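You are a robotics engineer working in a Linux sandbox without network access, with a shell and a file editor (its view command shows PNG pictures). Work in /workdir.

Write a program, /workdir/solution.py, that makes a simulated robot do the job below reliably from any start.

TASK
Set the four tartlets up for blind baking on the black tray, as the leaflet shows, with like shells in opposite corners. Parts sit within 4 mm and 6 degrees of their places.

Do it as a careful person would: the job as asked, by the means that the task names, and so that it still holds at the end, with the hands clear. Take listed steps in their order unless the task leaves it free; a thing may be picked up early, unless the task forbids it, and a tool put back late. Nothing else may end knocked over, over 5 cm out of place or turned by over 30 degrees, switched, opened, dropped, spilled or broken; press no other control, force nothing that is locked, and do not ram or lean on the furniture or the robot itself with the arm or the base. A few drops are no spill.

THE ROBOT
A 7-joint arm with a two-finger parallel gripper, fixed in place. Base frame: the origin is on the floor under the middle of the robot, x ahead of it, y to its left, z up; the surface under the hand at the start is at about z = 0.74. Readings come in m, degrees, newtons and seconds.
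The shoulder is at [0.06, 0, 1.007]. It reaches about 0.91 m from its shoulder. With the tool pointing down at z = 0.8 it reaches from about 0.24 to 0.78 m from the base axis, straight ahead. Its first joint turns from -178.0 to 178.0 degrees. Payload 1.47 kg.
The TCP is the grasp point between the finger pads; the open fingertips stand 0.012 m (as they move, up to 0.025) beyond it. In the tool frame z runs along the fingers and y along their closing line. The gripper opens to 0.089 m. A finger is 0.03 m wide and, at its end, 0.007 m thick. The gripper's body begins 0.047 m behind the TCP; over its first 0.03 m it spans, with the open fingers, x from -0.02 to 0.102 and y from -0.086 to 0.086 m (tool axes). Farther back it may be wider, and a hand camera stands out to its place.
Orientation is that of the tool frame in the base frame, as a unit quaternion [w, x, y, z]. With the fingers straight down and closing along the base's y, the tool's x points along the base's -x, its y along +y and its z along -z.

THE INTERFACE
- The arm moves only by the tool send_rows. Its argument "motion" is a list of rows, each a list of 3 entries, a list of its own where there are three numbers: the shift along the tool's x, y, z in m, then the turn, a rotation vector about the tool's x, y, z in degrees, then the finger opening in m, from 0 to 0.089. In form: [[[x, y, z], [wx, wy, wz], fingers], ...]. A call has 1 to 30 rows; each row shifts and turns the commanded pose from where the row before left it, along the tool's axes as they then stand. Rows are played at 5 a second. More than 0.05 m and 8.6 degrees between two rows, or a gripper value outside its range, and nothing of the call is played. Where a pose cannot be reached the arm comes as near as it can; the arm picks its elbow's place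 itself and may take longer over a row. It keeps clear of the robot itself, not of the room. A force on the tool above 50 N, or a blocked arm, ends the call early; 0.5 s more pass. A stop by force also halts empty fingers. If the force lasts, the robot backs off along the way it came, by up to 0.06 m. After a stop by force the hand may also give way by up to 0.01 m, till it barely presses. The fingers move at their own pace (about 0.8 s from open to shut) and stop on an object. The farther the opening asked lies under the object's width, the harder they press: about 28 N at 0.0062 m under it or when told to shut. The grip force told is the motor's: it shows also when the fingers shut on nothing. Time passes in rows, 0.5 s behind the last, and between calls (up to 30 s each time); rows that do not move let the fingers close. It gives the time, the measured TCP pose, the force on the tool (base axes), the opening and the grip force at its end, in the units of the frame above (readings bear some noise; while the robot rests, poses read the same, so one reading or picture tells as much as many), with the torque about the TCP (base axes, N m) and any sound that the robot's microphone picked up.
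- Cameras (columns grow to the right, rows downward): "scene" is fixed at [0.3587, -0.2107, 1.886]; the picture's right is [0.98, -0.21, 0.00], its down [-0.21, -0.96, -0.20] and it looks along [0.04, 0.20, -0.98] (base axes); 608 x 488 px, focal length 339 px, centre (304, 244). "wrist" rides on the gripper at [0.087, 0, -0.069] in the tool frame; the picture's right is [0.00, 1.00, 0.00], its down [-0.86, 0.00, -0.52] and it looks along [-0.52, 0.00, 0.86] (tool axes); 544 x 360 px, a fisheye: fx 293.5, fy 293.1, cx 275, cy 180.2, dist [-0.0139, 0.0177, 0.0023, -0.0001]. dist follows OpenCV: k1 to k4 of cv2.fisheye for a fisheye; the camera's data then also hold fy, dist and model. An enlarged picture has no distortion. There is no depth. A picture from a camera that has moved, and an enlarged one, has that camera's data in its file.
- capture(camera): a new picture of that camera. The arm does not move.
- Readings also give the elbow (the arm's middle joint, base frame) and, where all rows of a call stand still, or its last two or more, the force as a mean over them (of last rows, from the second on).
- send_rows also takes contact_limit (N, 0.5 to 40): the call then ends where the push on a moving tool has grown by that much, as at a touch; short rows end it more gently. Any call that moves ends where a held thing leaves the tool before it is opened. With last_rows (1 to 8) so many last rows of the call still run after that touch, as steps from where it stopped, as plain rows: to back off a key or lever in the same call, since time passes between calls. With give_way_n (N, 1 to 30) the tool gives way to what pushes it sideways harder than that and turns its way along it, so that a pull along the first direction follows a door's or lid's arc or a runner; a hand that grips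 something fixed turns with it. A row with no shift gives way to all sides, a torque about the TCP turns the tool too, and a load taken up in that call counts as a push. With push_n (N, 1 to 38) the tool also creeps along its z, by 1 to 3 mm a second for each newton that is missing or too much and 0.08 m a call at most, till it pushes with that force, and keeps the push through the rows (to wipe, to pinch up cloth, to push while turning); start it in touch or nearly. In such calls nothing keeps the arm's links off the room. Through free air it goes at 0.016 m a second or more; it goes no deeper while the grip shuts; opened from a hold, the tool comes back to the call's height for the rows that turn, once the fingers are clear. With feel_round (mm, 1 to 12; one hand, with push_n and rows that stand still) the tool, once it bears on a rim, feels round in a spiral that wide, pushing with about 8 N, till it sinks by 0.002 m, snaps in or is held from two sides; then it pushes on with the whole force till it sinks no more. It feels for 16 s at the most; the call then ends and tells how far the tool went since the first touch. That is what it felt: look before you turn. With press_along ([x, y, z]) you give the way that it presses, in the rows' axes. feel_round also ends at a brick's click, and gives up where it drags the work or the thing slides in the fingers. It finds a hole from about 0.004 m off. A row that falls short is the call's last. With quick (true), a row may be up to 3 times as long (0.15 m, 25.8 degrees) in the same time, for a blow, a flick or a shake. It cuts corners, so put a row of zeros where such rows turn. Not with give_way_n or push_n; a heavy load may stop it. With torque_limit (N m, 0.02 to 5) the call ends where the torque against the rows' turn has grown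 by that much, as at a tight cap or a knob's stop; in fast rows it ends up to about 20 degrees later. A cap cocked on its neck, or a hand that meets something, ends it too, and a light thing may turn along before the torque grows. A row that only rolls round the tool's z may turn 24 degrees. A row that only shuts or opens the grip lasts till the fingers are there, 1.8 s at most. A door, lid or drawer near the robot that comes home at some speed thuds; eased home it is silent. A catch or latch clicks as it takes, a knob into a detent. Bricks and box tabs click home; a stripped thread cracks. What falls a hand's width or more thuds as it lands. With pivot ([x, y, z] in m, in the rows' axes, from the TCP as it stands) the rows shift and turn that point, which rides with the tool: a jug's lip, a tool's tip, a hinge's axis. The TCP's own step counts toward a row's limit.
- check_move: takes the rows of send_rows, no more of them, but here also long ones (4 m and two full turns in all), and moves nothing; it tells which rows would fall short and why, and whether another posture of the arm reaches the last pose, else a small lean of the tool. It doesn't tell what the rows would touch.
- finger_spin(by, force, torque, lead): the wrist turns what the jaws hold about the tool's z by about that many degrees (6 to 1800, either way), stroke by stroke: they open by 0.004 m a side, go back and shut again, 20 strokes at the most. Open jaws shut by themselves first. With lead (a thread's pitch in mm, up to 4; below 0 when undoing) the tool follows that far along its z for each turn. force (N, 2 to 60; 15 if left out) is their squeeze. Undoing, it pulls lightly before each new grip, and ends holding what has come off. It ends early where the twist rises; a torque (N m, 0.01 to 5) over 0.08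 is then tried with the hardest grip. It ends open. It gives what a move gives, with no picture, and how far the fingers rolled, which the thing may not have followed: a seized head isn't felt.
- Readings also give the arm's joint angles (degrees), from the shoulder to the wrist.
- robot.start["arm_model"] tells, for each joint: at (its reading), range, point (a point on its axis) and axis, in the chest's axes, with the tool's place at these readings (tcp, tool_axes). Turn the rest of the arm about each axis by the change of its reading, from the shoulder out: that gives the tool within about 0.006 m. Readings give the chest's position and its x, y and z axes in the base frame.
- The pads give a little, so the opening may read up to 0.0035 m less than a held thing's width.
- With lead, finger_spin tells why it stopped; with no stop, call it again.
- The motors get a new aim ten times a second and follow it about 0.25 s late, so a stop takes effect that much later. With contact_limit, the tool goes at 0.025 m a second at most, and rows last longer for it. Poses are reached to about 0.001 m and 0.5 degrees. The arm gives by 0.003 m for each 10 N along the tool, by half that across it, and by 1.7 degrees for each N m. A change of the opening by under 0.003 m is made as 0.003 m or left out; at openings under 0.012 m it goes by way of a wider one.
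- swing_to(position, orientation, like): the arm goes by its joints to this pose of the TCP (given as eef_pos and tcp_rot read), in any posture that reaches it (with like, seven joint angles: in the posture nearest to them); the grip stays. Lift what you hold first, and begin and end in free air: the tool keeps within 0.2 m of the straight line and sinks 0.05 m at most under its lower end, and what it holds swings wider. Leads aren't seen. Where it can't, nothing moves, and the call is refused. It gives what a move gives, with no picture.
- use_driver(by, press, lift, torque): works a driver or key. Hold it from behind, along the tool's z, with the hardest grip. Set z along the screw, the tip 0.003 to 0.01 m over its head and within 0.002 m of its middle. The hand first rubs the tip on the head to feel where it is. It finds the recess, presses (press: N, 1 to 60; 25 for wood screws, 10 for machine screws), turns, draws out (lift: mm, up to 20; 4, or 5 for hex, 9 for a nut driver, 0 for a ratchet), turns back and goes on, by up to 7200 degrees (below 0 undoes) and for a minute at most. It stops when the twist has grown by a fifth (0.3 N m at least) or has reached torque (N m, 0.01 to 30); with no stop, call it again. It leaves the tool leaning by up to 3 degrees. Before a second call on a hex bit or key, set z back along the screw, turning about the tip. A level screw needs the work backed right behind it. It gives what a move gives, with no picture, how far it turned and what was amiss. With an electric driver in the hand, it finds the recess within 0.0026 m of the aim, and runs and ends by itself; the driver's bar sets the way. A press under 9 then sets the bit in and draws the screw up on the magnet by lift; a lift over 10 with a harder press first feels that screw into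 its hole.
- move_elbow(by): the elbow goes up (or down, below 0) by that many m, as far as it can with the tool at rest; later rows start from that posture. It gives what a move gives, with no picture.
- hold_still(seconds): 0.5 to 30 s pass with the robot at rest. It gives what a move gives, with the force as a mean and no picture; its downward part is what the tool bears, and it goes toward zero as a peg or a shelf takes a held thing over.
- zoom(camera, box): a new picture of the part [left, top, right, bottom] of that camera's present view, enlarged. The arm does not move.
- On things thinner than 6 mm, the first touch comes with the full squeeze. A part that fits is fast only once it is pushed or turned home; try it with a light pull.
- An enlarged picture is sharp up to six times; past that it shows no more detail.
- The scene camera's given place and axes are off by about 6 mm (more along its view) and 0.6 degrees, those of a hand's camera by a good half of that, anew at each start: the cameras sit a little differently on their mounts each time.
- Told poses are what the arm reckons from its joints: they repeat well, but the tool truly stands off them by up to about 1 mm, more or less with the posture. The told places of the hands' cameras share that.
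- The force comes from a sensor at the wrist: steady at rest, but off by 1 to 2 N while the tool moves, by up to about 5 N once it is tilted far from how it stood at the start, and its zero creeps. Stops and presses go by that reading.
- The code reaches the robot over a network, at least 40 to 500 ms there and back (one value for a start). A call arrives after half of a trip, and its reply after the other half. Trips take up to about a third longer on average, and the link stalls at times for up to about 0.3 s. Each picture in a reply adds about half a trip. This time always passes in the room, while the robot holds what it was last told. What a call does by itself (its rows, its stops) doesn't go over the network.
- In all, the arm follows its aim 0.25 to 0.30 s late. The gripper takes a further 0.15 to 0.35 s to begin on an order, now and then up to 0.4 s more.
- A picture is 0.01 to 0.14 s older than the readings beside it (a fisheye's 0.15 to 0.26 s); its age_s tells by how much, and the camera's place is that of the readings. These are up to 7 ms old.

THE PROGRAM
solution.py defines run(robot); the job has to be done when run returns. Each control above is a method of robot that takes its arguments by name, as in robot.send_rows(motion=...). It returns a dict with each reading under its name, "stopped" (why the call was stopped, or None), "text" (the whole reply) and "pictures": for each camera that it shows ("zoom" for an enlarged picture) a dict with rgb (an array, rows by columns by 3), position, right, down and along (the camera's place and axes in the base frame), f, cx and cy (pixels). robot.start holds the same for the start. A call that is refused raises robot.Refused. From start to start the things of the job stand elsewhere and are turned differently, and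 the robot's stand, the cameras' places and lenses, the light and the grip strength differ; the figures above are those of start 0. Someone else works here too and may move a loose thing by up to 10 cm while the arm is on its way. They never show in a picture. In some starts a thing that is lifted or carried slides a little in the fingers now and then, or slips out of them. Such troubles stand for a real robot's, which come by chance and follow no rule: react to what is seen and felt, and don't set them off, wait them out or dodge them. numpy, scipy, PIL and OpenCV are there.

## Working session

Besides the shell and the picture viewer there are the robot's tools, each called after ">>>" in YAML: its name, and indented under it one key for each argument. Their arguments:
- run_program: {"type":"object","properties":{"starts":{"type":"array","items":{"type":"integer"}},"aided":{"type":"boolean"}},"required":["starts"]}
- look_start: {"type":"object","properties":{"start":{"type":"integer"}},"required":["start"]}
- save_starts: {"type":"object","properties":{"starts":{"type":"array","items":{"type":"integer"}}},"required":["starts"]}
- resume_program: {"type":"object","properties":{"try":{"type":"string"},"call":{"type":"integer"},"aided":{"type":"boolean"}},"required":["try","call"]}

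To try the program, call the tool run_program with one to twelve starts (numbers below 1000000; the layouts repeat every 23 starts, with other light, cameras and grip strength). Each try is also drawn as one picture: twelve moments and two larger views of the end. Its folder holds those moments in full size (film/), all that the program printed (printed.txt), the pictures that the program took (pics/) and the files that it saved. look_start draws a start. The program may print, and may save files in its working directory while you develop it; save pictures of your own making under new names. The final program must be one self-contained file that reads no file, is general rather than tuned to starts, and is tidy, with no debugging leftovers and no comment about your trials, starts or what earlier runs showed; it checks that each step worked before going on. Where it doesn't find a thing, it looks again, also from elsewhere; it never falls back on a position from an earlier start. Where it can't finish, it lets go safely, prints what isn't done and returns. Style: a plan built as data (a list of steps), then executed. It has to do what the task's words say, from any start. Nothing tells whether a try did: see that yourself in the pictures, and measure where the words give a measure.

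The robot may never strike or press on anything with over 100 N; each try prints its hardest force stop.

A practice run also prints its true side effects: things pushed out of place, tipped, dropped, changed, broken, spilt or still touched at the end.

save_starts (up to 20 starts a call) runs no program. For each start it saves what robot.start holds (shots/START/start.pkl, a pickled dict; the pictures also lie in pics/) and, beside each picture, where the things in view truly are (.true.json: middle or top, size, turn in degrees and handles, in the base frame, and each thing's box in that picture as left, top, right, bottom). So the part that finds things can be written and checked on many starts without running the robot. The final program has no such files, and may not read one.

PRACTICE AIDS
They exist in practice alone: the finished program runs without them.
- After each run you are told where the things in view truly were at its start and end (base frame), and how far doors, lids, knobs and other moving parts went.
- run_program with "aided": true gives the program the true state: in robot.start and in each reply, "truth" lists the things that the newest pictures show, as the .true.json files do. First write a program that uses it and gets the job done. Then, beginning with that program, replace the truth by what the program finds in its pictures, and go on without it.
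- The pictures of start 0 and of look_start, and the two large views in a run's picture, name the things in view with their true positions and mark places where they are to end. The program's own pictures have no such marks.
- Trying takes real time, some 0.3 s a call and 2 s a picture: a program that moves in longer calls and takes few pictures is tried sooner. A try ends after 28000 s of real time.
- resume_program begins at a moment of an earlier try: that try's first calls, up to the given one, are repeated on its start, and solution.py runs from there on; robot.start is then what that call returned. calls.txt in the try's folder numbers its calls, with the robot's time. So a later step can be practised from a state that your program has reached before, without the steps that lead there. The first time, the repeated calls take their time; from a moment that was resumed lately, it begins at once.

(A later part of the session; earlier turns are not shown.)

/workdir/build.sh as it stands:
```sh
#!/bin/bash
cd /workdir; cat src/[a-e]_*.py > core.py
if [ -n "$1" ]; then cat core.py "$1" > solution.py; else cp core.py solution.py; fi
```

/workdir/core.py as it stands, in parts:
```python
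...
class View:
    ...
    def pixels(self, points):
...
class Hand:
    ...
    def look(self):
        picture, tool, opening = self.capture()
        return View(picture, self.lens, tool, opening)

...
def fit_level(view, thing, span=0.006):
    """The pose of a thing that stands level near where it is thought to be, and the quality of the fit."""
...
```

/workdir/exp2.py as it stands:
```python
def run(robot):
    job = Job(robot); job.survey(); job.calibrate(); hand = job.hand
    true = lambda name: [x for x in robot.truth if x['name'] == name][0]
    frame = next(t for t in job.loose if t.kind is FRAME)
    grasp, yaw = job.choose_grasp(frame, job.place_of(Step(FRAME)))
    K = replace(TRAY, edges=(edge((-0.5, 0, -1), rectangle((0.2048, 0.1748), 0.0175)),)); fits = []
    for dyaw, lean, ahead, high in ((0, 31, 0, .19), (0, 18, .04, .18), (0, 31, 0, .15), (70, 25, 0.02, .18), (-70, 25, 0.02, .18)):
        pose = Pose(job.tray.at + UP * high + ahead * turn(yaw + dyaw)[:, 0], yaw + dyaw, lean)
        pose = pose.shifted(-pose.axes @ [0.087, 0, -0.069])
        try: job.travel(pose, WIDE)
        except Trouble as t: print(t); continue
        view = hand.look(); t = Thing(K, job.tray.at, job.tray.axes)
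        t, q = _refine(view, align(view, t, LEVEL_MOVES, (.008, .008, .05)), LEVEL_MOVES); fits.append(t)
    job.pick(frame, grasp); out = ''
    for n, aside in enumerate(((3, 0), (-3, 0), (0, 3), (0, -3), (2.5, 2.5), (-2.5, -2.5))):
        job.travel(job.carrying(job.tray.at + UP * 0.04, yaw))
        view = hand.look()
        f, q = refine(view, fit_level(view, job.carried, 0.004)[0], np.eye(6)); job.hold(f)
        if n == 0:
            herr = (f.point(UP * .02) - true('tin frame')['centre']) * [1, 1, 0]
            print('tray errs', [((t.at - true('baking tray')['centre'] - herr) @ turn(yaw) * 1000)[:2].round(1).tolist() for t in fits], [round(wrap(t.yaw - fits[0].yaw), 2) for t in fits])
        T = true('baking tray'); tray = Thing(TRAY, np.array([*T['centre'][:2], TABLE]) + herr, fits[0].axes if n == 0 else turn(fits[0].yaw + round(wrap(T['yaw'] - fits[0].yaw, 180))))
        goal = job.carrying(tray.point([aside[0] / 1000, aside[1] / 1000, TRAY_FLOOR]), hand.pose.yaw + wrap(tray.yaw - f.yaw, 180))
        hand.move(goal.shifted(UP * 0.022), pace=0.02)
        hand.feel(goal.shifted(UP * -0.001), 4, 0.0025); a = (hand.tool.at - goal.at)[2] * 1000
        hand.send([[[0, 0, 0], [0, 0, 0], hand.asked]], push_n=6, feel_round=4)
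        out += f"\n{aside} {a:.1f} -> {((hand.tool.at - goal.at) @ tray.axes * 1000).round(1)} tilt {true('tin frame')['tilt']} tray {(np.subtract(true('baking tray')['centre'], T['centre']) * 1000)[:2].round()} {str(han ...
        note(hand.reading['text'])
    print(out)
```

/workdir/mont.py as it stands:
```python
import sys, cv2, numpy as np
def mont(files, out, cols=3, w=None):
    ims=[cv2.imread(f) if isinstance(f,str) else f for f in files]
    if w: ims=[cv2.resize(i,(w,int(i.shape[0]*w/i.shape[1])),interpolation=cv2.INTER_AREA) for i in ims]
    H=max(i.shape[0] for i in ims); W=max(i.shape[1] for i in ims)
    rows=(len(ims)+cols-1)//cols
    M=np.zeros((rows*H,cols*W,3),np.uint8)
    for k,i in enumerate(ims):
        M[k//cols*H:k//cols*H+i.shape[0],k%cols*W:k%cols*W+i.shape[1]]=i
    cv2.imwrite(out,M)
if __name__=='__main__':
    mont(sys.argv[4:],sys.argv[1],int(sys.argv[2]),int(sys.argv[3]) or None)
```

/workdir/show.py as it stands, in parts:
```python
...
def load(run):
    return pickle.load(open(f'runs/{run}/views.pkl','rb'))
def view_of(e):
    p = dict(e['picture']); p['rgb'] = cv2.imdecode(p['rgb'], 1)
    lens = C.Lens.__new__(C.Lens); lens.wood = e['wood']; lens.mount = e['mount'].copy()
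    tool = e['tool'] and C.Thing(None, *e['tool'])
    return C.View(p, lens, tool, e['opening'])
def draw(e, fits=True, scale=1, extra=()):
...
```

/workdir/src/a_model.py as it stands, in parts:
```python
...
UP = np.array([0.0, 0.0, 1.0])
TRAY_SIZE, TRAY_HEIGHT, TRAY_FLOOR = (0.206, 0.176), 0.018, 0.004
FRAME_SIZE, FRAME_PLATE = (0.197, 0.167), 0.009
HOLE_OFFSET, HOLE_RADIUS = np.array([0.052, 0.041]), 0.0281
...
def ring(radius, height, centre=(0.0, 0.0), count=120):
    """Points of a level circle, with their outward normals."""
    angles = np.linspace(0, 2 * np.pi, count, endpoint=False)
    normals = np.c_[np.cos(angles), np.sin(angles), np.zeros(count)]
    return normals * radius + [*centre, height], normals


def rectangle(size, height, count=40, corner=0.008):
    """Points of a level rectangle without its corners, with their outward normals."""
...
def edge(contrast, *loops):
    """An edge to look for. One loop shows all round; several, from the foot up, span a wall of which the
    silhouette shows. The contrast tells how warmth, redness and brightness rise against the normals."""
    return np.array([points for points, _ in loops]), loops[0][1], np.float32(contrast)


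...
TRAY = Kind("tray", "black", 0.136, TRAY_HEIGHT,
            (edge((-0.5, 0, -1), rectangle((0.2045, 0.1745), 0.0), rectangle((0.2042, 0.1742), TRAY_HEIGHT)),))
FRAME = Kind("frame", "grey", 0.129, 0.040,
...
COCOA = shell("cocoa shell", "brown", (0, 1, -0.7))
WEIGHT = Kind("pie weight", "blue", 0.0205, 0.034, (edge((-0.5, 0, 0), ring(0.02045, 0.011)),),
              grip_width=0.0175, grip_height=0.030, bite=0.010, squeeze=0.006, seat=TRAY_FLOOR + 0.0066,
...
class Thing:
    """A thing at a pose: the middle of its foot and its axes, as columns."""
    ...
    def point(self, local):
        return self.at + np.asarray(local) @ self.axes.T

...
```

>>> run_program:
  starts: [53,55,47,51]
  aided: true

```text
start 53: the program ran to its end; ended at 194 s after 74 calls; force stops 0; side effects: tartlet frame is still touched; picture: runs/011_start53/film.png
truly, at the start (base frame, m): baking tray middle [0.419, 0.462, 0.749], turned -36.0 degrees; tin frame middle [0.176, 0.691, 0.76], turned 30.0 degrees; fluted tin middle [0.164, 0.474, 0.749], turned 134.0 degrees; fluted tin middle [0.274, 0.368, 0.749], turned -88.0 degrees; fluted tin middle [0.081, 0.542, 0.749], turned 67.0 degrees; fluted tin middle [0.336, 0.621, 0.749], turned -126.0 degrees; loose bottom middle [0.419, 0.177, 0.755], turned -30.0 degrees; loose bottom middle [0.485, 0.139, 0.755], turned -30.0 degrees; loose bottom middle [0.551, 0.1, 0.755], turned -30.0 degrees; loose bottom middle [0.616, 0.062, 0.755], turned -30.0 degrees; plain tartlet shell middle [0.705, 0.254, 0.749], turned 47.0 degrees; cocoa tartlet shell middle [0.35, 0.258, 0.749], turned -78.0 degrees; cocoa tartlet shell middle [0.568, 0.217, 0.749], turned 164.0 degrees; plain tartlet shell middle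 [0.493, 0.292, 0.749], turned -170.0 degrees; pie weight middle [0.656, 0.325, 0.757], turned 111.0 degrees; pie weight middle [0.692, 0.132, 0.757], turned 26.0 degrees
truly, at the end (base frame, m): baking tray middle [0.417, 0.46, 0.749], turned -36.0 degrees; tin frame middle [0.416, 0.462, 0.764], turned -36.0 degrees; fluted tin middle [0.164, 0.474, 0.749], turned 134.0 degrees; fluted tin middle [0.274, 0.368, 0.749], turned -88.0 degrees; fluted tin middle [0.081, 0.542, 0.749], turned 67.0 degrees; fluted tin middle [0.336, 0.621, 0.749], turned -126.0 degrees; loose bottom middle [0.419, 0.177, 0.755], turned -30.0 degrees; loose bottom middle [0.485, 0.139, 0.755], turned -30.0 degrees; loose bottom middle [0.551, 0.1, 0.755], turned -30.0 degrees; loose bottom middle [0.616, 0.062, 0.755], turned -30.0 degrees; plain tartlet shell middle [0.705, 0.254, 0.749], turned 47.0 degrees; cocoa tartlet shell middle [0.35, 0.258, 0.749], turned -78.0 degrees; cocoa tartlet shell middle [0.568, 0.217, 0.749], turned 164.0 degrees; plain tartlet shell middle [0.493, 0.292, 0.749], turned -170.0 degrees; pie weight middle [0.656, 0.325, 0.757], turned 111.0 degrees; pie weight middle [0.692, 0.132, 0.757], turned 26.0 degrees
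tray errs [[-0.6, 1.2], [-0.2, 1.5], [-0.5, 1.0], [0.6, -0.1], [0.6, 1.7]] [0.0, -0.26, 0.28, 0.09, -0.13]

(3, 0) 5.5 -> [-3.4 -0.7 -1.9] tilt 0 tray [0. 1.] stopped in row 1: it sank and bears again, or is held from two sides; the commanded pose is now the measured one
(-3, 0) 6.0 -> [ 2.9 -1.4 -1.4] tilt 0 tray [ 0. -1.] stopped in row 1: it sank and bears again, or is held from two sides; the commanded pose is now the measured one
(0, 3) 3.1 -> [ 6.6 -3.3 -3.8] tilt 0 tray [-4.  2.] None
(0, -3) 2.8 -> [-4.   3.1 -2.8] tilt 0 tray [ 2. -2.] stopped in row 1: it sank and bears again, or is held from two sides; the commanded pose is now the measured one
(2.5, 2.5) 7.5 -> [-2.8 -3.  -1.2] tilt 0 tray [-1. -1.] stopped in row 1: it sank and bears again, or is held from two sides; the commanded pose is now the measured one
(-2.5, -2.5) 7.3 -> [ 3.5  1.2 -1.2] tilt 0 tray [ 1. -1.] stopped in row 1: it sank and bears again, or is held from two sides; the commanded pose is now the measured one

start 55: the program ran to its end; ended at 138 s after 56 calls; force stops 0; side effects: tartlet frame is still touched; picture: runs/011_start55/film.png
truly, at the start (base frame, m): baking tray middle [0.433, 0.412, 0.749], turned -44.0 degrees; tin frame middle [0.257, 0.648, 0.76], turned 118.0 degrees; fluted tin middle [0.129, 0.54, 0.749], turned -145.0 degrees; fluted tin middle [0.18, 0.464, 0.749], turned -150.0 degrees; fluted tin middle [0.03, 0.629, 0.749], turned 129.0 degrees; fluted tin middle [0.306, 0.318, 0.749], turned -30.0 degrees; loose bottom middle [0.447, 0.164, 0.755], turned -44.0 degrees; loose bottom middle [0.502, 0.111, 0.755], turned -44.0 degrees; loose bottom middle [0.556, 0.058, 0.755], turned -44.0 degrees; loose bottom middle [0.611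, 0.005, 0.755], turned -44.0 degrees; plain tartlet shell middle [0.65, 0.327, 0.749], turned 96.0 degrees; cocoa tartlet shell middle [0.715, 0.008, 0.749], turned 6.0 degrees; cocoa tartlet shell middle [0.7, 0.202, 0.749], turned -59.0 degrees; plain tartlet shell middle [0.526, 0.278, 0.749], turned -155.0 degrees; pie weight middle [0.849, 0.134, 0.757], turned -56.0 degrees; pie weight middle [0.404, 0.255, 0.757], turned 45.0 degrees
truly, at the end (base frame, m): baking tray middle [0.438, 0.409, 0.749], turned -44.0 degrees; tin frame middle [0.433, 0.408, 0.8], turned 136.0 degrees; fluted tin middle [0.129, 0.54, 0.749], turned -145.0 degrees; fluted tin middle [0.18, 0.464, 0.749], turned -150.0 degrees; fluted tin middle [0.03, 0.629, 0.749], turned 129.0 degrees; fluted tin middle [0.306, 0.318, 0.749], turned -30.0 degrees; loose bottom middle [0.447, 0.164, 0.755], turned -44.0 degrees; loose bottom middle [0.502, 0.111, 0.755], turned -44.0 degrees; loose bottom middle [0.556, 0.058, 0.755], turned -44.0 degrees; loose bottom middle [0.611, 0.005, 0.755], turned -44.0 degrees; plain tartlet shell middle [0.65, 0.327, 0.749], turned 96.0 degrees; cocoa tartlet shell middle [0.715, 0.008, 0.749], turned 6.0 degrees; cocoa tartlet shell middle [0.7, 0.202, 0.749], turned -59.0 degrees; plain tartlet shell middle [0.526, 0.278, 0.749], turned -155.0 degrees; pie weight middle [0.849, 0.134, 0.757], turned -56.0 degrees; pie weight middle [0.404, 0.255, 0.757], turned 45.0 degrees
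tray errs [[0.1, -0.2], [0.7, 0.0], [0.1, -0.1], [0.6, -0.2], [0.2, 0.7]] [0.0, -0.05, 0.05, 0.01, -0.02]
  File "solution.py", line 1040, in run
    try: _run(_ROBOT)
         ~~~~^^^^^^^^
  File "solution.py", line 982, in run
    job.travel(job.carrying(job.tray.at + UP * 0.04, yaw))
    ~~~~~~~~~~^^^^^^^^^^^^^^^^^^^^^^^^^^^^^^^^^^^^^^^^^^^^
  File "solution.py", line 779, in travel
    hand.move(*path, opening=opening, pace=0.03 if self.held else 0.04)
    ~~~~~~~~~^^^^^^^^^^^^^^^^^^^^^^^^^^^^^^^^^^^^^^^^^^^^^^^^^^^^^^^^^^
  File "solution.py", line 545, in move
    raise Trouble(f"the hand did not arrive: {stopped or 'out of reach'}")
<run_path>.Trouble: the hand did not arrive: out of reach

start 47: the program ran to its end; ended at 226 s after 74 calls; force stops 0; side effects: tartlet frame is still touched; picture: runs/011_start47/film.png
truly, at the start (base frame, m): baking tray middle [0.571, 0.082, 0.749], turned -90.0 degrees; tin frame middle [0.62, 0.368, 0.76], turned 146.0 degrees; fluted tin middle [0.394, 0.364, 0.749], turned 133.0 degrees; fluted tin middle [0.409, 0.237, 0.749], turned -50.0 degrees; fluted tin middle [0.405, 0.525, 0.749], turned 142.0 degrees; fluted tin middle [0.419, 0.111, 0.749], turned 150.0 degrees; loose bottom middle [0.373, -0.115, 0.755], turned -79.0 degrees; loose bottom middle [0.388, -0.19, 0.755], turned -79.0 degrees; loose bottom middle [0.402, -0.265, 0.755], turned -79.0 degrees; loose bottom middle [0.416, -0.339, 0.755], turned -79.0 degrees; plain tartlet shell middle [0.397, 0.008, 0.749], turned 143.0 degrees; cocoa tartlet shell middle [0.521, -0.188, 0.749], turned 171.0 degrees; cocoa tartlet shell middle [0.496, -0.314, 0.749], turned -99.0 degrees; plain tartlet shell middle [0.633,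 -0.251, 0.749], turned 85.0 degrees; pie weight middle [0.477, -0.098, 0.757], turned 78.0 degrees; pie weight middle [0.621, -0.135, 0.757], turned 35.0 degrees
truly, at the end (base frame, m): baking tray middle [0.573, 0.09, 0.749], turned -88.0 degrees; tin frame middle [0.571, 0.09, 0.765], turned 92.0 degrees; fluted tin middle [0.394, 0.364, 0.749], turned 133.0 degrees; fluted tin middle [0.409, 0.237, 0.749], turned -50.0 degrees; fluted tin middle [0.405, 0.525, 0.749], turned 142.0 degrees; fluted tin middle [0.419, 0.111, 0.749], turned 150.0 degrees; loose bottom middle [0.373, -0.115, 0.755], turned -79.0 degrees; loose bottom middle [0.388, -0.19, 0.755], turned -79.0 degrees; loose bottom middle [0.402, -0.265, 0.755], turned -79.0 degrees; loose bottom middle [0.416, -0.339, 0.755], turned -79.0 degrees; plain tartlet shell middle [0.397, 0.008, 0.749], turned 143.0 degrees; plain tartlet shell middle [0.633, -0.251, 0.749], turned 85.0 degrees; pie weight middle [0.477, -0.098, 0.757], turned 78.0 degrees; pie weight middle [0.613, -0.359, 0.757], turned 123.0 degrees; pie weight middle [0.532, -0.483, 0.757], turned -20.0 degrees; leaflet middle [0.843, -0.018, 0.873], turned -81.0 degrees
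tray errs [[-0.3, 1.4], [-0.1, 1.6], [0.0, 0.8], [0.4, -0.3], [0.5, 1.6]] [0.0, -0.11, 0.09, 0.08, 0.01]

(3, 0) 3.4 -> [ 1.7 -0.5 -4.4] tilt 0 tray [-1.  3.] None
(-3, 0) 5.8 -> [-10.2  -3.5   0.6] tilt 3 tray [4. 4.] None
(0, 3) 0.2 -> [ 0.7 -0.9 -1.3] tilt 0 tray [-3.  2.] None
(0, -3) 7.4 -> [-0.9  4.7 -0.1] tilt 0 tray [-1. -3.] stopped in row 1: it sank and bears again, or is held from two sides; the commanded pose is now the measured one
(2.5, 2.5) 4.7 -> [-1.7 -8.6 -0.7] tilt 0 tray [5. 3.] None
(-2.5, -2.5) 8.3 -> [3.6 5.6 1.4] tilt 1 tray [-1.  0.] stopped in row 1: it sank and bears again, or is held from two sides; the commanded pose is now the measured one

start 51: the program ran to its end; ended at 158 s after 61 calls; force stops 0; side effects: tartlet frame is still touched; picture: runs/011_start51/film.png
truly, at the start (base frame, m): baking tray middle [0.622, 0.193, 0.749], turned -74.0 degrees; tin frame middle [0.642, 0.424, 0.76], turned 178.0 degrees; fluted tin middle [0.444, 0.157, 0.749], turned 161.0 degrees; fluted tin middle [0.579, 0.595, 0.749], turned 98.0 degrees; fluted tin middle [0.446, 0.529, 0.749], turned -115.0 degrees; fluted tin middle [0.454, 0.382, 0.749], turned -146.0 degrees; loose bottom middle [0.435, 0.046, 0.755], turned -88.0 degrees; loose bottom middle [0.437, -0.03, 0.755], turned -88.0 degrees; loose bottom middle [0.44, -0.106, 0.755], turned -88.0 degrees; loose bottom middle [0.442, -0.182, 0.755], turned -88.0 degrees; plain tartlet shell middle [0.552, -0.007, 0.749], turned -14.0 degrees; cocoa tartlet shell middle [0.647, -0.031, 0.749], turned 160.0 degrees; cocoa tartlet shell middle [0.641, -0.358, 0.749], turned -130.0 degrees; plain tartlet shell middle [0.783, -0.088, 0.749], turned 94.0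 degrees; pie weight middle [0.562, -0.174, 0.757], turned -146.0 degrees; pie weight middle [0.551, -0.095, 0.757], turned -142.0 degrees
truly, at the end (base frame, m): baking tray middle [0.619, 0.191, 0.749], turned -74.0 degrees; tin frame middle [0.623, 0.197, 0.803], turned 109.0 degrees; fluted tin middle [0.444, 0.157, 0.749], turned 161.0 degrees; fluted tin middle [0.579, 0.595, 0.749], turned 98.0 degrees; fluted tin middle [0.446, 0.529, 0.749], turned -115.0 degrees; fluted tin middle [0.454, 0.382, 0.749], turned -146.0 degrees; loose bottom middle [0.435, 0.046, 0.755], turned -88.0 degrees; loose bottom middle [0.437, -0.03, 0.755], turned -88.0 degrees; loose bottom middle [0.44, -0.106, 0.755], turned -88.0 degrees; loose bottom middle [0.442, -0.182, 0.755], turned -88.0 degrees; plain tartlet shell middle [0.552, -0.007, 0.749], turned -14.0 degrees; cocoa tartlet shell middle [0.647, -0.031, 0.749], turned 160.0 degrees; cocoa tartlet shell middle [0.641, -0.358, 0.749], turned -130.0 degrees; plain tartlet shell middle [0.783, -0.088, 0.749], turned 94.0 degrees; pie weight middle [0.562, -0.174, 0.757], turned -146.0 degrees; pie weight middle [0.551, -0.095, 0.757], turned -142.0 degrees
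tray errs [[0.3, -0.5], [0.6, -0.2], [-0.7, -0.6], [1.0, -0.4], [0.7, 0.8]] [0.0, -0.02, 0.03, -0.08, -0.2]
  File "solution.py", line 1040, in run
    try: _run(_ROBOT)
         ~~~~^^^^^^^^
  File "solution.py", line 982, in run
    job.travel(job.carrying(job.tray.at + UP * 0.04, yaw))
    ~~~~~~~~~~^^^^^^^^^^^^^^^^^^^^^^^^^^^^^^^^^^^^^^^^^^^^
  File "solution.py", line 779, in travel
    hand.move(*path, opening=opening, pace=0.03 if self.held else 0.04)
    ~~~~~~~~~^^^^^^^^^^^^^^^^^^^^^^^^^^^^^^^^^^^^^^^^^^^^^^^^^^^^^^^^^^
  File "solution.py", line 545, in move
    raise Trouble(f"the hand did not arrive: {stopped or 'out of reach'}")
<run_path>.Trouble: the hand did not arrive: out of reach
```

```bash
cd /workdir
python - <<'EOF'
a=open('/workdir/src/a_model.py').read()
a=a.replace('''(edge((-0.5, 0, -1), rectangle((0.2045, 0.1745), 0.0), rectangle((0.2042, 0.1742), TRAY_HEIGHT)),))''','''(edge((-0.5, 0, -1), rectangle((0.2048, 0.1748), 0.0175)),))''').replace('''TRAY_HEIGHT,
            (edge((-0.5, 0, -1), rectangle((0.2048''','''TRAY_HEIGHT, (edge((-0.5, 0, -1), rectangle((0.2048''')
a=a.replace('''0.034, (edge((-0.5, 0, 0), ring(0.02045, 0.011)),),''','''0.034,
              (edge((-0.5, 0, 0), ring(0.017, 0.0), ring(0.02045, 0.0095), ring(0.02045, 0.011)),
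               edge((-0.5, 0, 0), *(ring(*level, count=50) for level in ((0.0087, 0.028), (0.0087, 0.0315), (0.007, 0.034))))),''')
open('/workdir/src/a_model.py','w').write(a)
EOF
./build.sh; cat > ds.py <<'EOF'
import show, glob, numpy as np, core as C
NAMES={'TIN':'fluted','BOTTOM':'loose','PLAIN':'plain','COCOA':'cocoa','WEIGHT':'weight','FRAME':'frame','TRAY':'tray'}
def truth(e,k,at):
    K=getattr(C,k); c=at+C.UP*K.height/2
    cand=[x for x in e['truth'] if NAMES[k] in x['name']]
    x=min(cand,key=lambda x:np.linalg.norm(c-x['centre'])) if cand else None
    return x if x and np.linalg.norm(c-x['centre'])<.02 else None
def samples(pattern,phase):
    """phase: pick / held / seated"""
    for d in sorted(sum((glob.glob('runs/'+p) for p in pattern.split()),[])):
        L=show.load(d[5:])
        for n,e in enumerate(L):
            F=[f for f in e['fits'] if f[0] in NAMES and f[0] not in('TRAY','FRAME')]
            if n<14 or not F: continue
            f=F[-1]; ph='held' if f[1][2]>.775 else 'seated' if len(e['fits'])==1 and min(abs(f[1][2]-.74),abs(f[1][2]-.754))>.001 else 'pick'
            if ph!=phase: continue
            x=truth(e,f[0],f[1])
            if x: yield d[5:]+':%d'%n,e,f[0],C.Thing(getattr(C,f[0]),f[1].copy(),f[2]),x
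EOF
cat > t2.py <<'EOF'
from ds import *
from mont import mont
ims=[]
for ph in ('pick','held','seated'):
  for want in ('WEIGHT','PLAIN'):
    for name,e,k,t,x in samples('010_start54 010_start57' if ph=='held' else '010_start57',ph):
        if k==want:
            t.at=np.array(x['centre'])-C.UP*t.kind.height/2; v=show.view_of(e); t,q=C.fit_level(v,t,.003)
            im=show.draw(e,False,2,[t]); p=(v.pixels(t.point(C.UP*.014))*2).astype(int); r=int(2*v.picture['f']*.036/np.linalg.norm(t.at-v.eye))
            ims.append(im[max(p[1]-r,0):p[1]+r,max(p[0]-r,0):p[0]+r]); print(name,ph,k,q); break
mont(ims[::2]+ims[1::2],'/tmp/m.png',3,480)
EOF
python t2.py
```

```text
010_start57:51 pick WEIGHT 0.7
010_start57:42 pick PLAIN 0.875
010_start54:52 held WEIGHT 0.45121951219512196
010_start54:43 held PLAIN 0.7184466019417476
010_start57:53 seated WEIGHT 0.8235294117647058
010_start57:44 seated PLAIN 0.8291666666666667
```

View /tmp/m.png

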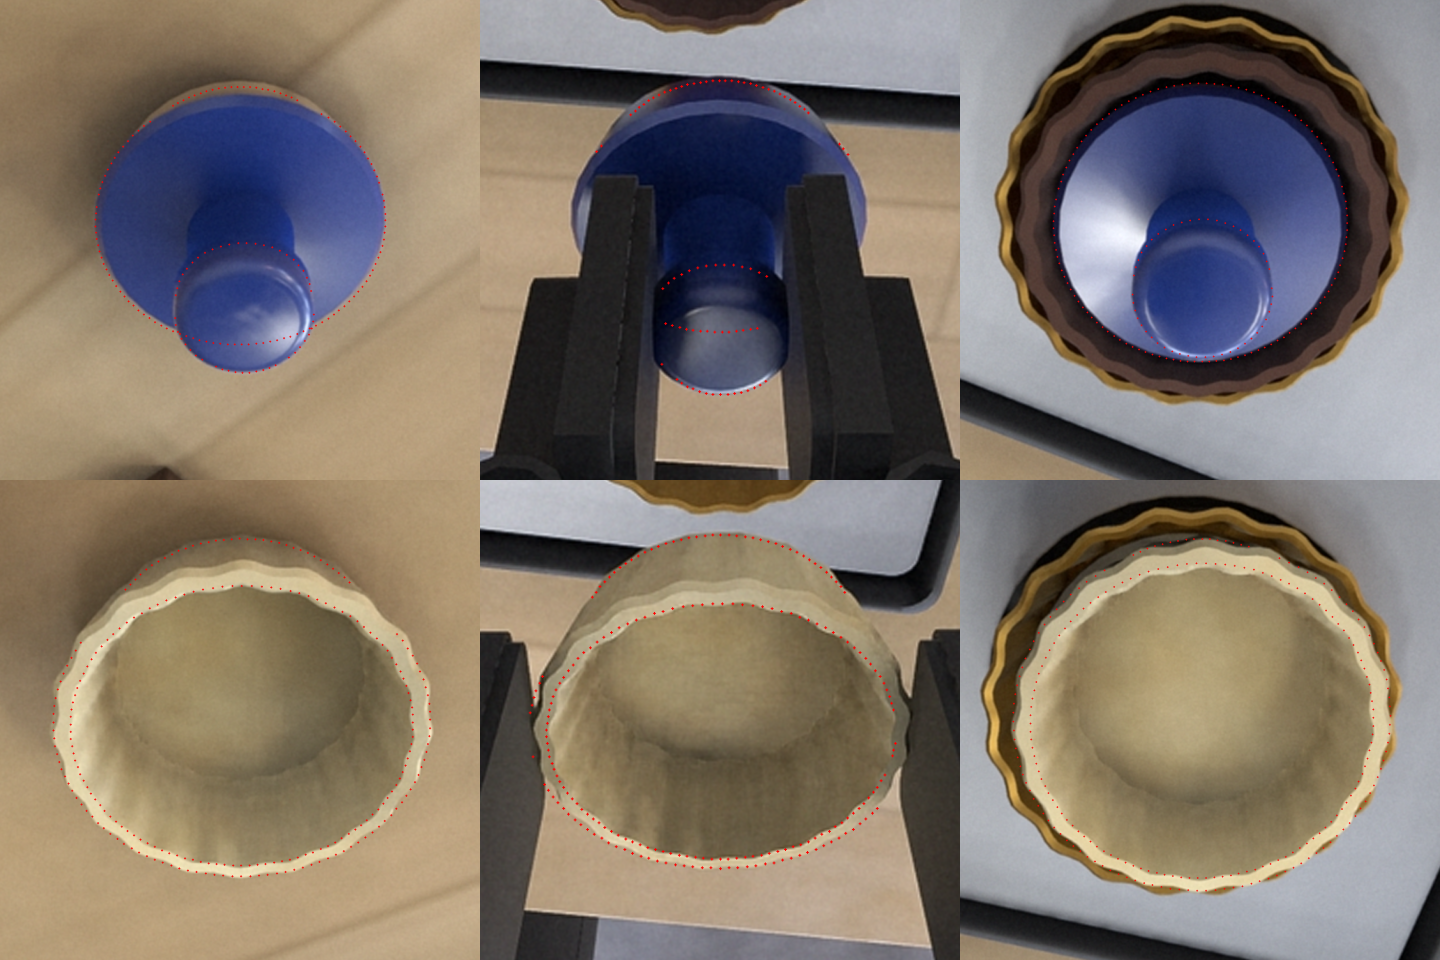

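```bash
cd /workdir && ls && cat build.sh && wc -l src/*.py dev.py && cat src/a_model.py
```

```text
build.sh
c1.py
c2.py
core.py
dev.py
ds.py
exp1.py
exp2.py
far.py
fe.py
layouts.pkl
lib0.py
m1.py
m2.py
m3.py
meas.py
mont.py
pics
runs
shots
show.py
slides.py
solution.py
src
start0
t1.py
t2.py
tab.py
tab2.py
tmp
tr.py
trayfit.py
trayfit2.py
#!/bin/bash
cd /workdir; cat src/[a-e]_*.py > core.py
if [ -n "$1" ]; then cat core.py "$1" > solution.py; else cp core.py solution.py; fi
  171 src/a_model.py
  257 src/b_sight.py
  163 src/c_hand.py
  375 src/d_job.py
   48 dev.py
 1014 total
"""Sets four tartlets up for blind baking on the black tray.

The frame goes into the tray; then each of its corners gets a fluted tin, a loose bottom, a shell
and a pie weight. Everything is found with the wrist camera: roughly by its colour on a map of the
table, then exactly by fitting its outline to a close picture. Lengths are in m, angles in degrees.
"""
from dataclasses import dataclass, field, replace
from itertools import product

import cv2
import numpy as np
from scipy.optimize import least_squares
from scipy.spatial.transform import Rotation

# ------------------------------------------------------------------------------------ the things

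TABLE = 0.74
UP = np.array([0.0, 0.0, 1.0])
TRAY_SIZE, TRAY_HEIGHT, TRAY_FLOOR = (0.206, 0.176), 0.018, 0.004
FRAME_SIZE, FRAME_PLATE = (0.197, 0.167), 0.009
HOLE_OFFSET, HOLE_RADIUS = np.array([0.052, 0.041]), 0.0281
CORNERS = ((1, 1), (-1, 1), (-1, -1), (1, -1))
RAIL_SIZE, RAIL_HEIGHT = (0.30, 0.022), 0.014
LEAFLET_WIDTH, LEAFLET_DEPTH, LEAFLET_HEIGHT = 0.42, 0.15, 0.26
FLUTES = 20


class Trouble(Exception):
    """A step did not go as meant; the text says what was seen or felt."""


def ring(radius, height, centre=(0.0, 0.0), count=120):
    """Points of a level circle, with their outward normals."""
    angles = np.linspace(0, 2 * np.pi, count, endpoint=False)
    normals = np.c_[np.cos(angles), np.sin(angles), np.zeros(count)]
    return normals * radius + [*centre, height], normals


def rectangle(size, height, count=40, corner=0.008):
    """Points of a level rectangle without its corners, with their outward normals."""
    points, normals = [], []
    for axis, sign in product((0, 1), (1, -1)):
        side = np.full((count, 3), height, float)
        side[:, axis] = sign * size[axis] / 2
        side[:, 1 - axis] = np.linspace(-1, 1, count) * (size[1 - axis] / 2 - corner)
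        points.append(side)
        normals.append(np.tile(sign * np.eye(3)[axis], (count, 1)))
    return np.vstack(points), np.vstack(normals)


def joined(loops):
    return tuple(np.vstack(part) for part in zip(*loops))


def edge(contrast, *loops):
    """An edge to look for. One loop shows all round; several, from the foot up, span a wall of which the
    silhouette shows. The contrast tells how warmth, redness and brightness rise against the normals."""
    return np.array([points for points, _ in loops]), loops[0][1], np.float32(contrast)


def inward(loop):
    return loop[0], -loop[1]


@dataclass(frozen=True, eq=False)
class Kind:
    """Shape, look and handling of one kind of thing; heights count from its foot."""
    name: str
    colour: str
    radius: float
    height: float
    edges: tuple = ()
    grip_width: float = 0.0
    grip_height: float = 0.0
    bite: float = 0.0           # how far the fingertips reach below the grip height
    squeeze: float = 0.0        # how far under the grip width the fingers are told to close
    seat: float = 0.0           # height of its foot over the table when it is in its place
    brim: float = 0.0           # height over the table of what the fingers would land on there


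def shell(name, colour, contrast):
    edges = (edge(contrast, ring(0.021, 0.0), ring(0.0252, 0.0178)), edge((0, 0, 2), inward(ring(0.0229, 0.018))))
    return Kind(name, colour, 0.026, 0.018, edges, grip_width=0.052, grip_height=0.018, bite=0.0055,
                squeeze=0.0038, seat=TRAY_FLOOR + 0.0036, brim=TRAY_FLOOR + 0.018)


TRAY = Kind("tray", "black", 0.136, TRAY_HEIGHT, (edge((-0.5, 0, -1), rectangle((0.2048, 0.1748), 0.0175)),))
FRAME = Kind("frame", "grey", 0.129, 0.040,
             (edge((-0.6, 0, 1), joined([rectangle(FRAME_SIZE, FRAME_PLATE)] + [
                 inward(ring(HOLE_RADIUS, FRAME_PLATE, HOLE_OFFSET * corner, 60)) for corner in CORNERS])),),
             grip_width=0.022, grip_height=0.036, bite=0.018, squeeze=0.008, seat=TRAY_FLOOR, brim=TRAY_HEIGHT)
HOLE = Kind("hole", "black", HOLE_RADIUS, 0.0, (edge((0, 0, -1), ring(HOLE_RADIUS, 0.0)),))
TIN = Kind("tin", "gold", 0.029, 0.018, (edge((1, 0, 0), ring(0.0247, 0.0), ring(0.0285, 0.0177)),),
           grip_width=0.058, grip_height=0.018, bite=0.007, squeeze=0.006, seat=TRAY_FLOOR,
           brim=TRAY_FLOOR + FRAME_PLATE)
BOTTOM = Kind("loose bottom", "grey", 0.022, 0.0016, (edge((-0.6, 0, 1), ring(0.022, 0.0016)),),
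              grip_width=0.044, grip_height=0.001, bite=0.004, squeeze=0.006, seat=TRAY_FLOOR + 0.002,
              brim=TRAY_FLOOR + 0.017)
PLAIN = shell("plain shell", "cream", (0, -2, 2))
COCOA = shell("cocoa shell", "brown", (0, 1, -0.7))
WEIGHT = Kind("pie weight", "blue", 0.0205, 0.034,
              (edge((-0.5, 0, 0), ring(0.017, 0.0), ring(0.02045, 0.0095), ring(0.02045, 0.011)),
               edge((-0.5, 0, 0), *(ring(*level, count=50) for level in ((0.0087, 0.028), (0.0087, 0.0315), (0.007, 0.034))))),
              grip_width=0.0175, grip_height=0.030, bite=0.010, squeeze=0.006, seat=TRAY_FLOOR + 0.0066,
              brim=TRAY_FLOOR + 0.020)
RAIL = Kind("rail", "rail", 0.15, RAIL_HEIGHT)
LEAFLET = Kind("leaflet", "white", 0.21, LEAFLET_HEIGHT)
ROUND_KINDS = (TIN, BOTTOM, PLAIN, COCOA, WEIGHT)


def turn(degrees, axis=UP):
    return Rotation.from_rotvec(np.radians(degrees) * np.asarray(axis, float)).as_matrix()


def wrap(degrees, period=360.0):
    return (degrees + period / 2) % period - period / 2


def bearing(vector):
    return float(np.degrees(np.arctan2(vector[1], vector[0])))


@dataclass(eq=False)
class Thing:
    """A thing at a pose: the middle of its foot and its axes, as columns."""
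    kind: Kind
    at: np.ndarray
    axes: np.ndarray = field(default_factory=lambda: np.eye(3))

    @property
    def yaw(self):
        return bearing(self.axes[:, 0])

    @property
    def tilt(self):
        return float(np.degrees(np.arccos(np.clip(self.axes[2, 2], -1, 1))))

    def point(self, local):
        return self.at + np.asarray(local) @ self.axes.T

    def local(self, point):
        return (np.asarray(point) - self.at) @ self.axes

    @property
    def grip(self):
        return self.point(UP * self.kind.grip_height)

    def moved(self, change):
        """The thing shifted by change[:3] and turned by change[3:] (radians) about where it is gripped."""
        spin = Rotation.from_rotvec(change[3:]).as_matrix()
        return Thing(self.kind, self.grip + change[:3] + spin @ (self.at - self.grip), spin @ self.axes)

    def outline(self, eye):
        """The edge points that show from the eye, in the thing's own axes, their normals and contrasts."""
        parts = []
        for loops, normals, contrast in self.kind.edges:
            walls = np.cross(np.cross(UP, normals), np.diff(loops, axis=0))
            averted = np.sum(walls * (self.local(eye) - loops[1:]), axis=2) < 0
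            points = loops[averted.sum(axis=0), np.arange(len(normals))]
            parts.append((points, normals, np.tile(contrast, (len(points), 1))))
        return joined(parts)


def apart(one, other):
    """Level distance between two points."""
    return float(np.hypot(one[0] - other[0], one[1] - other[1]))


def fingertip(opening):
    """How far the fingertips stand beyond the TCP: they swing on 55 mm links."""
    return np.sqrt(0.055 ** 2 - (opening / 2 - 0.009) ** 2) - 0.030
```

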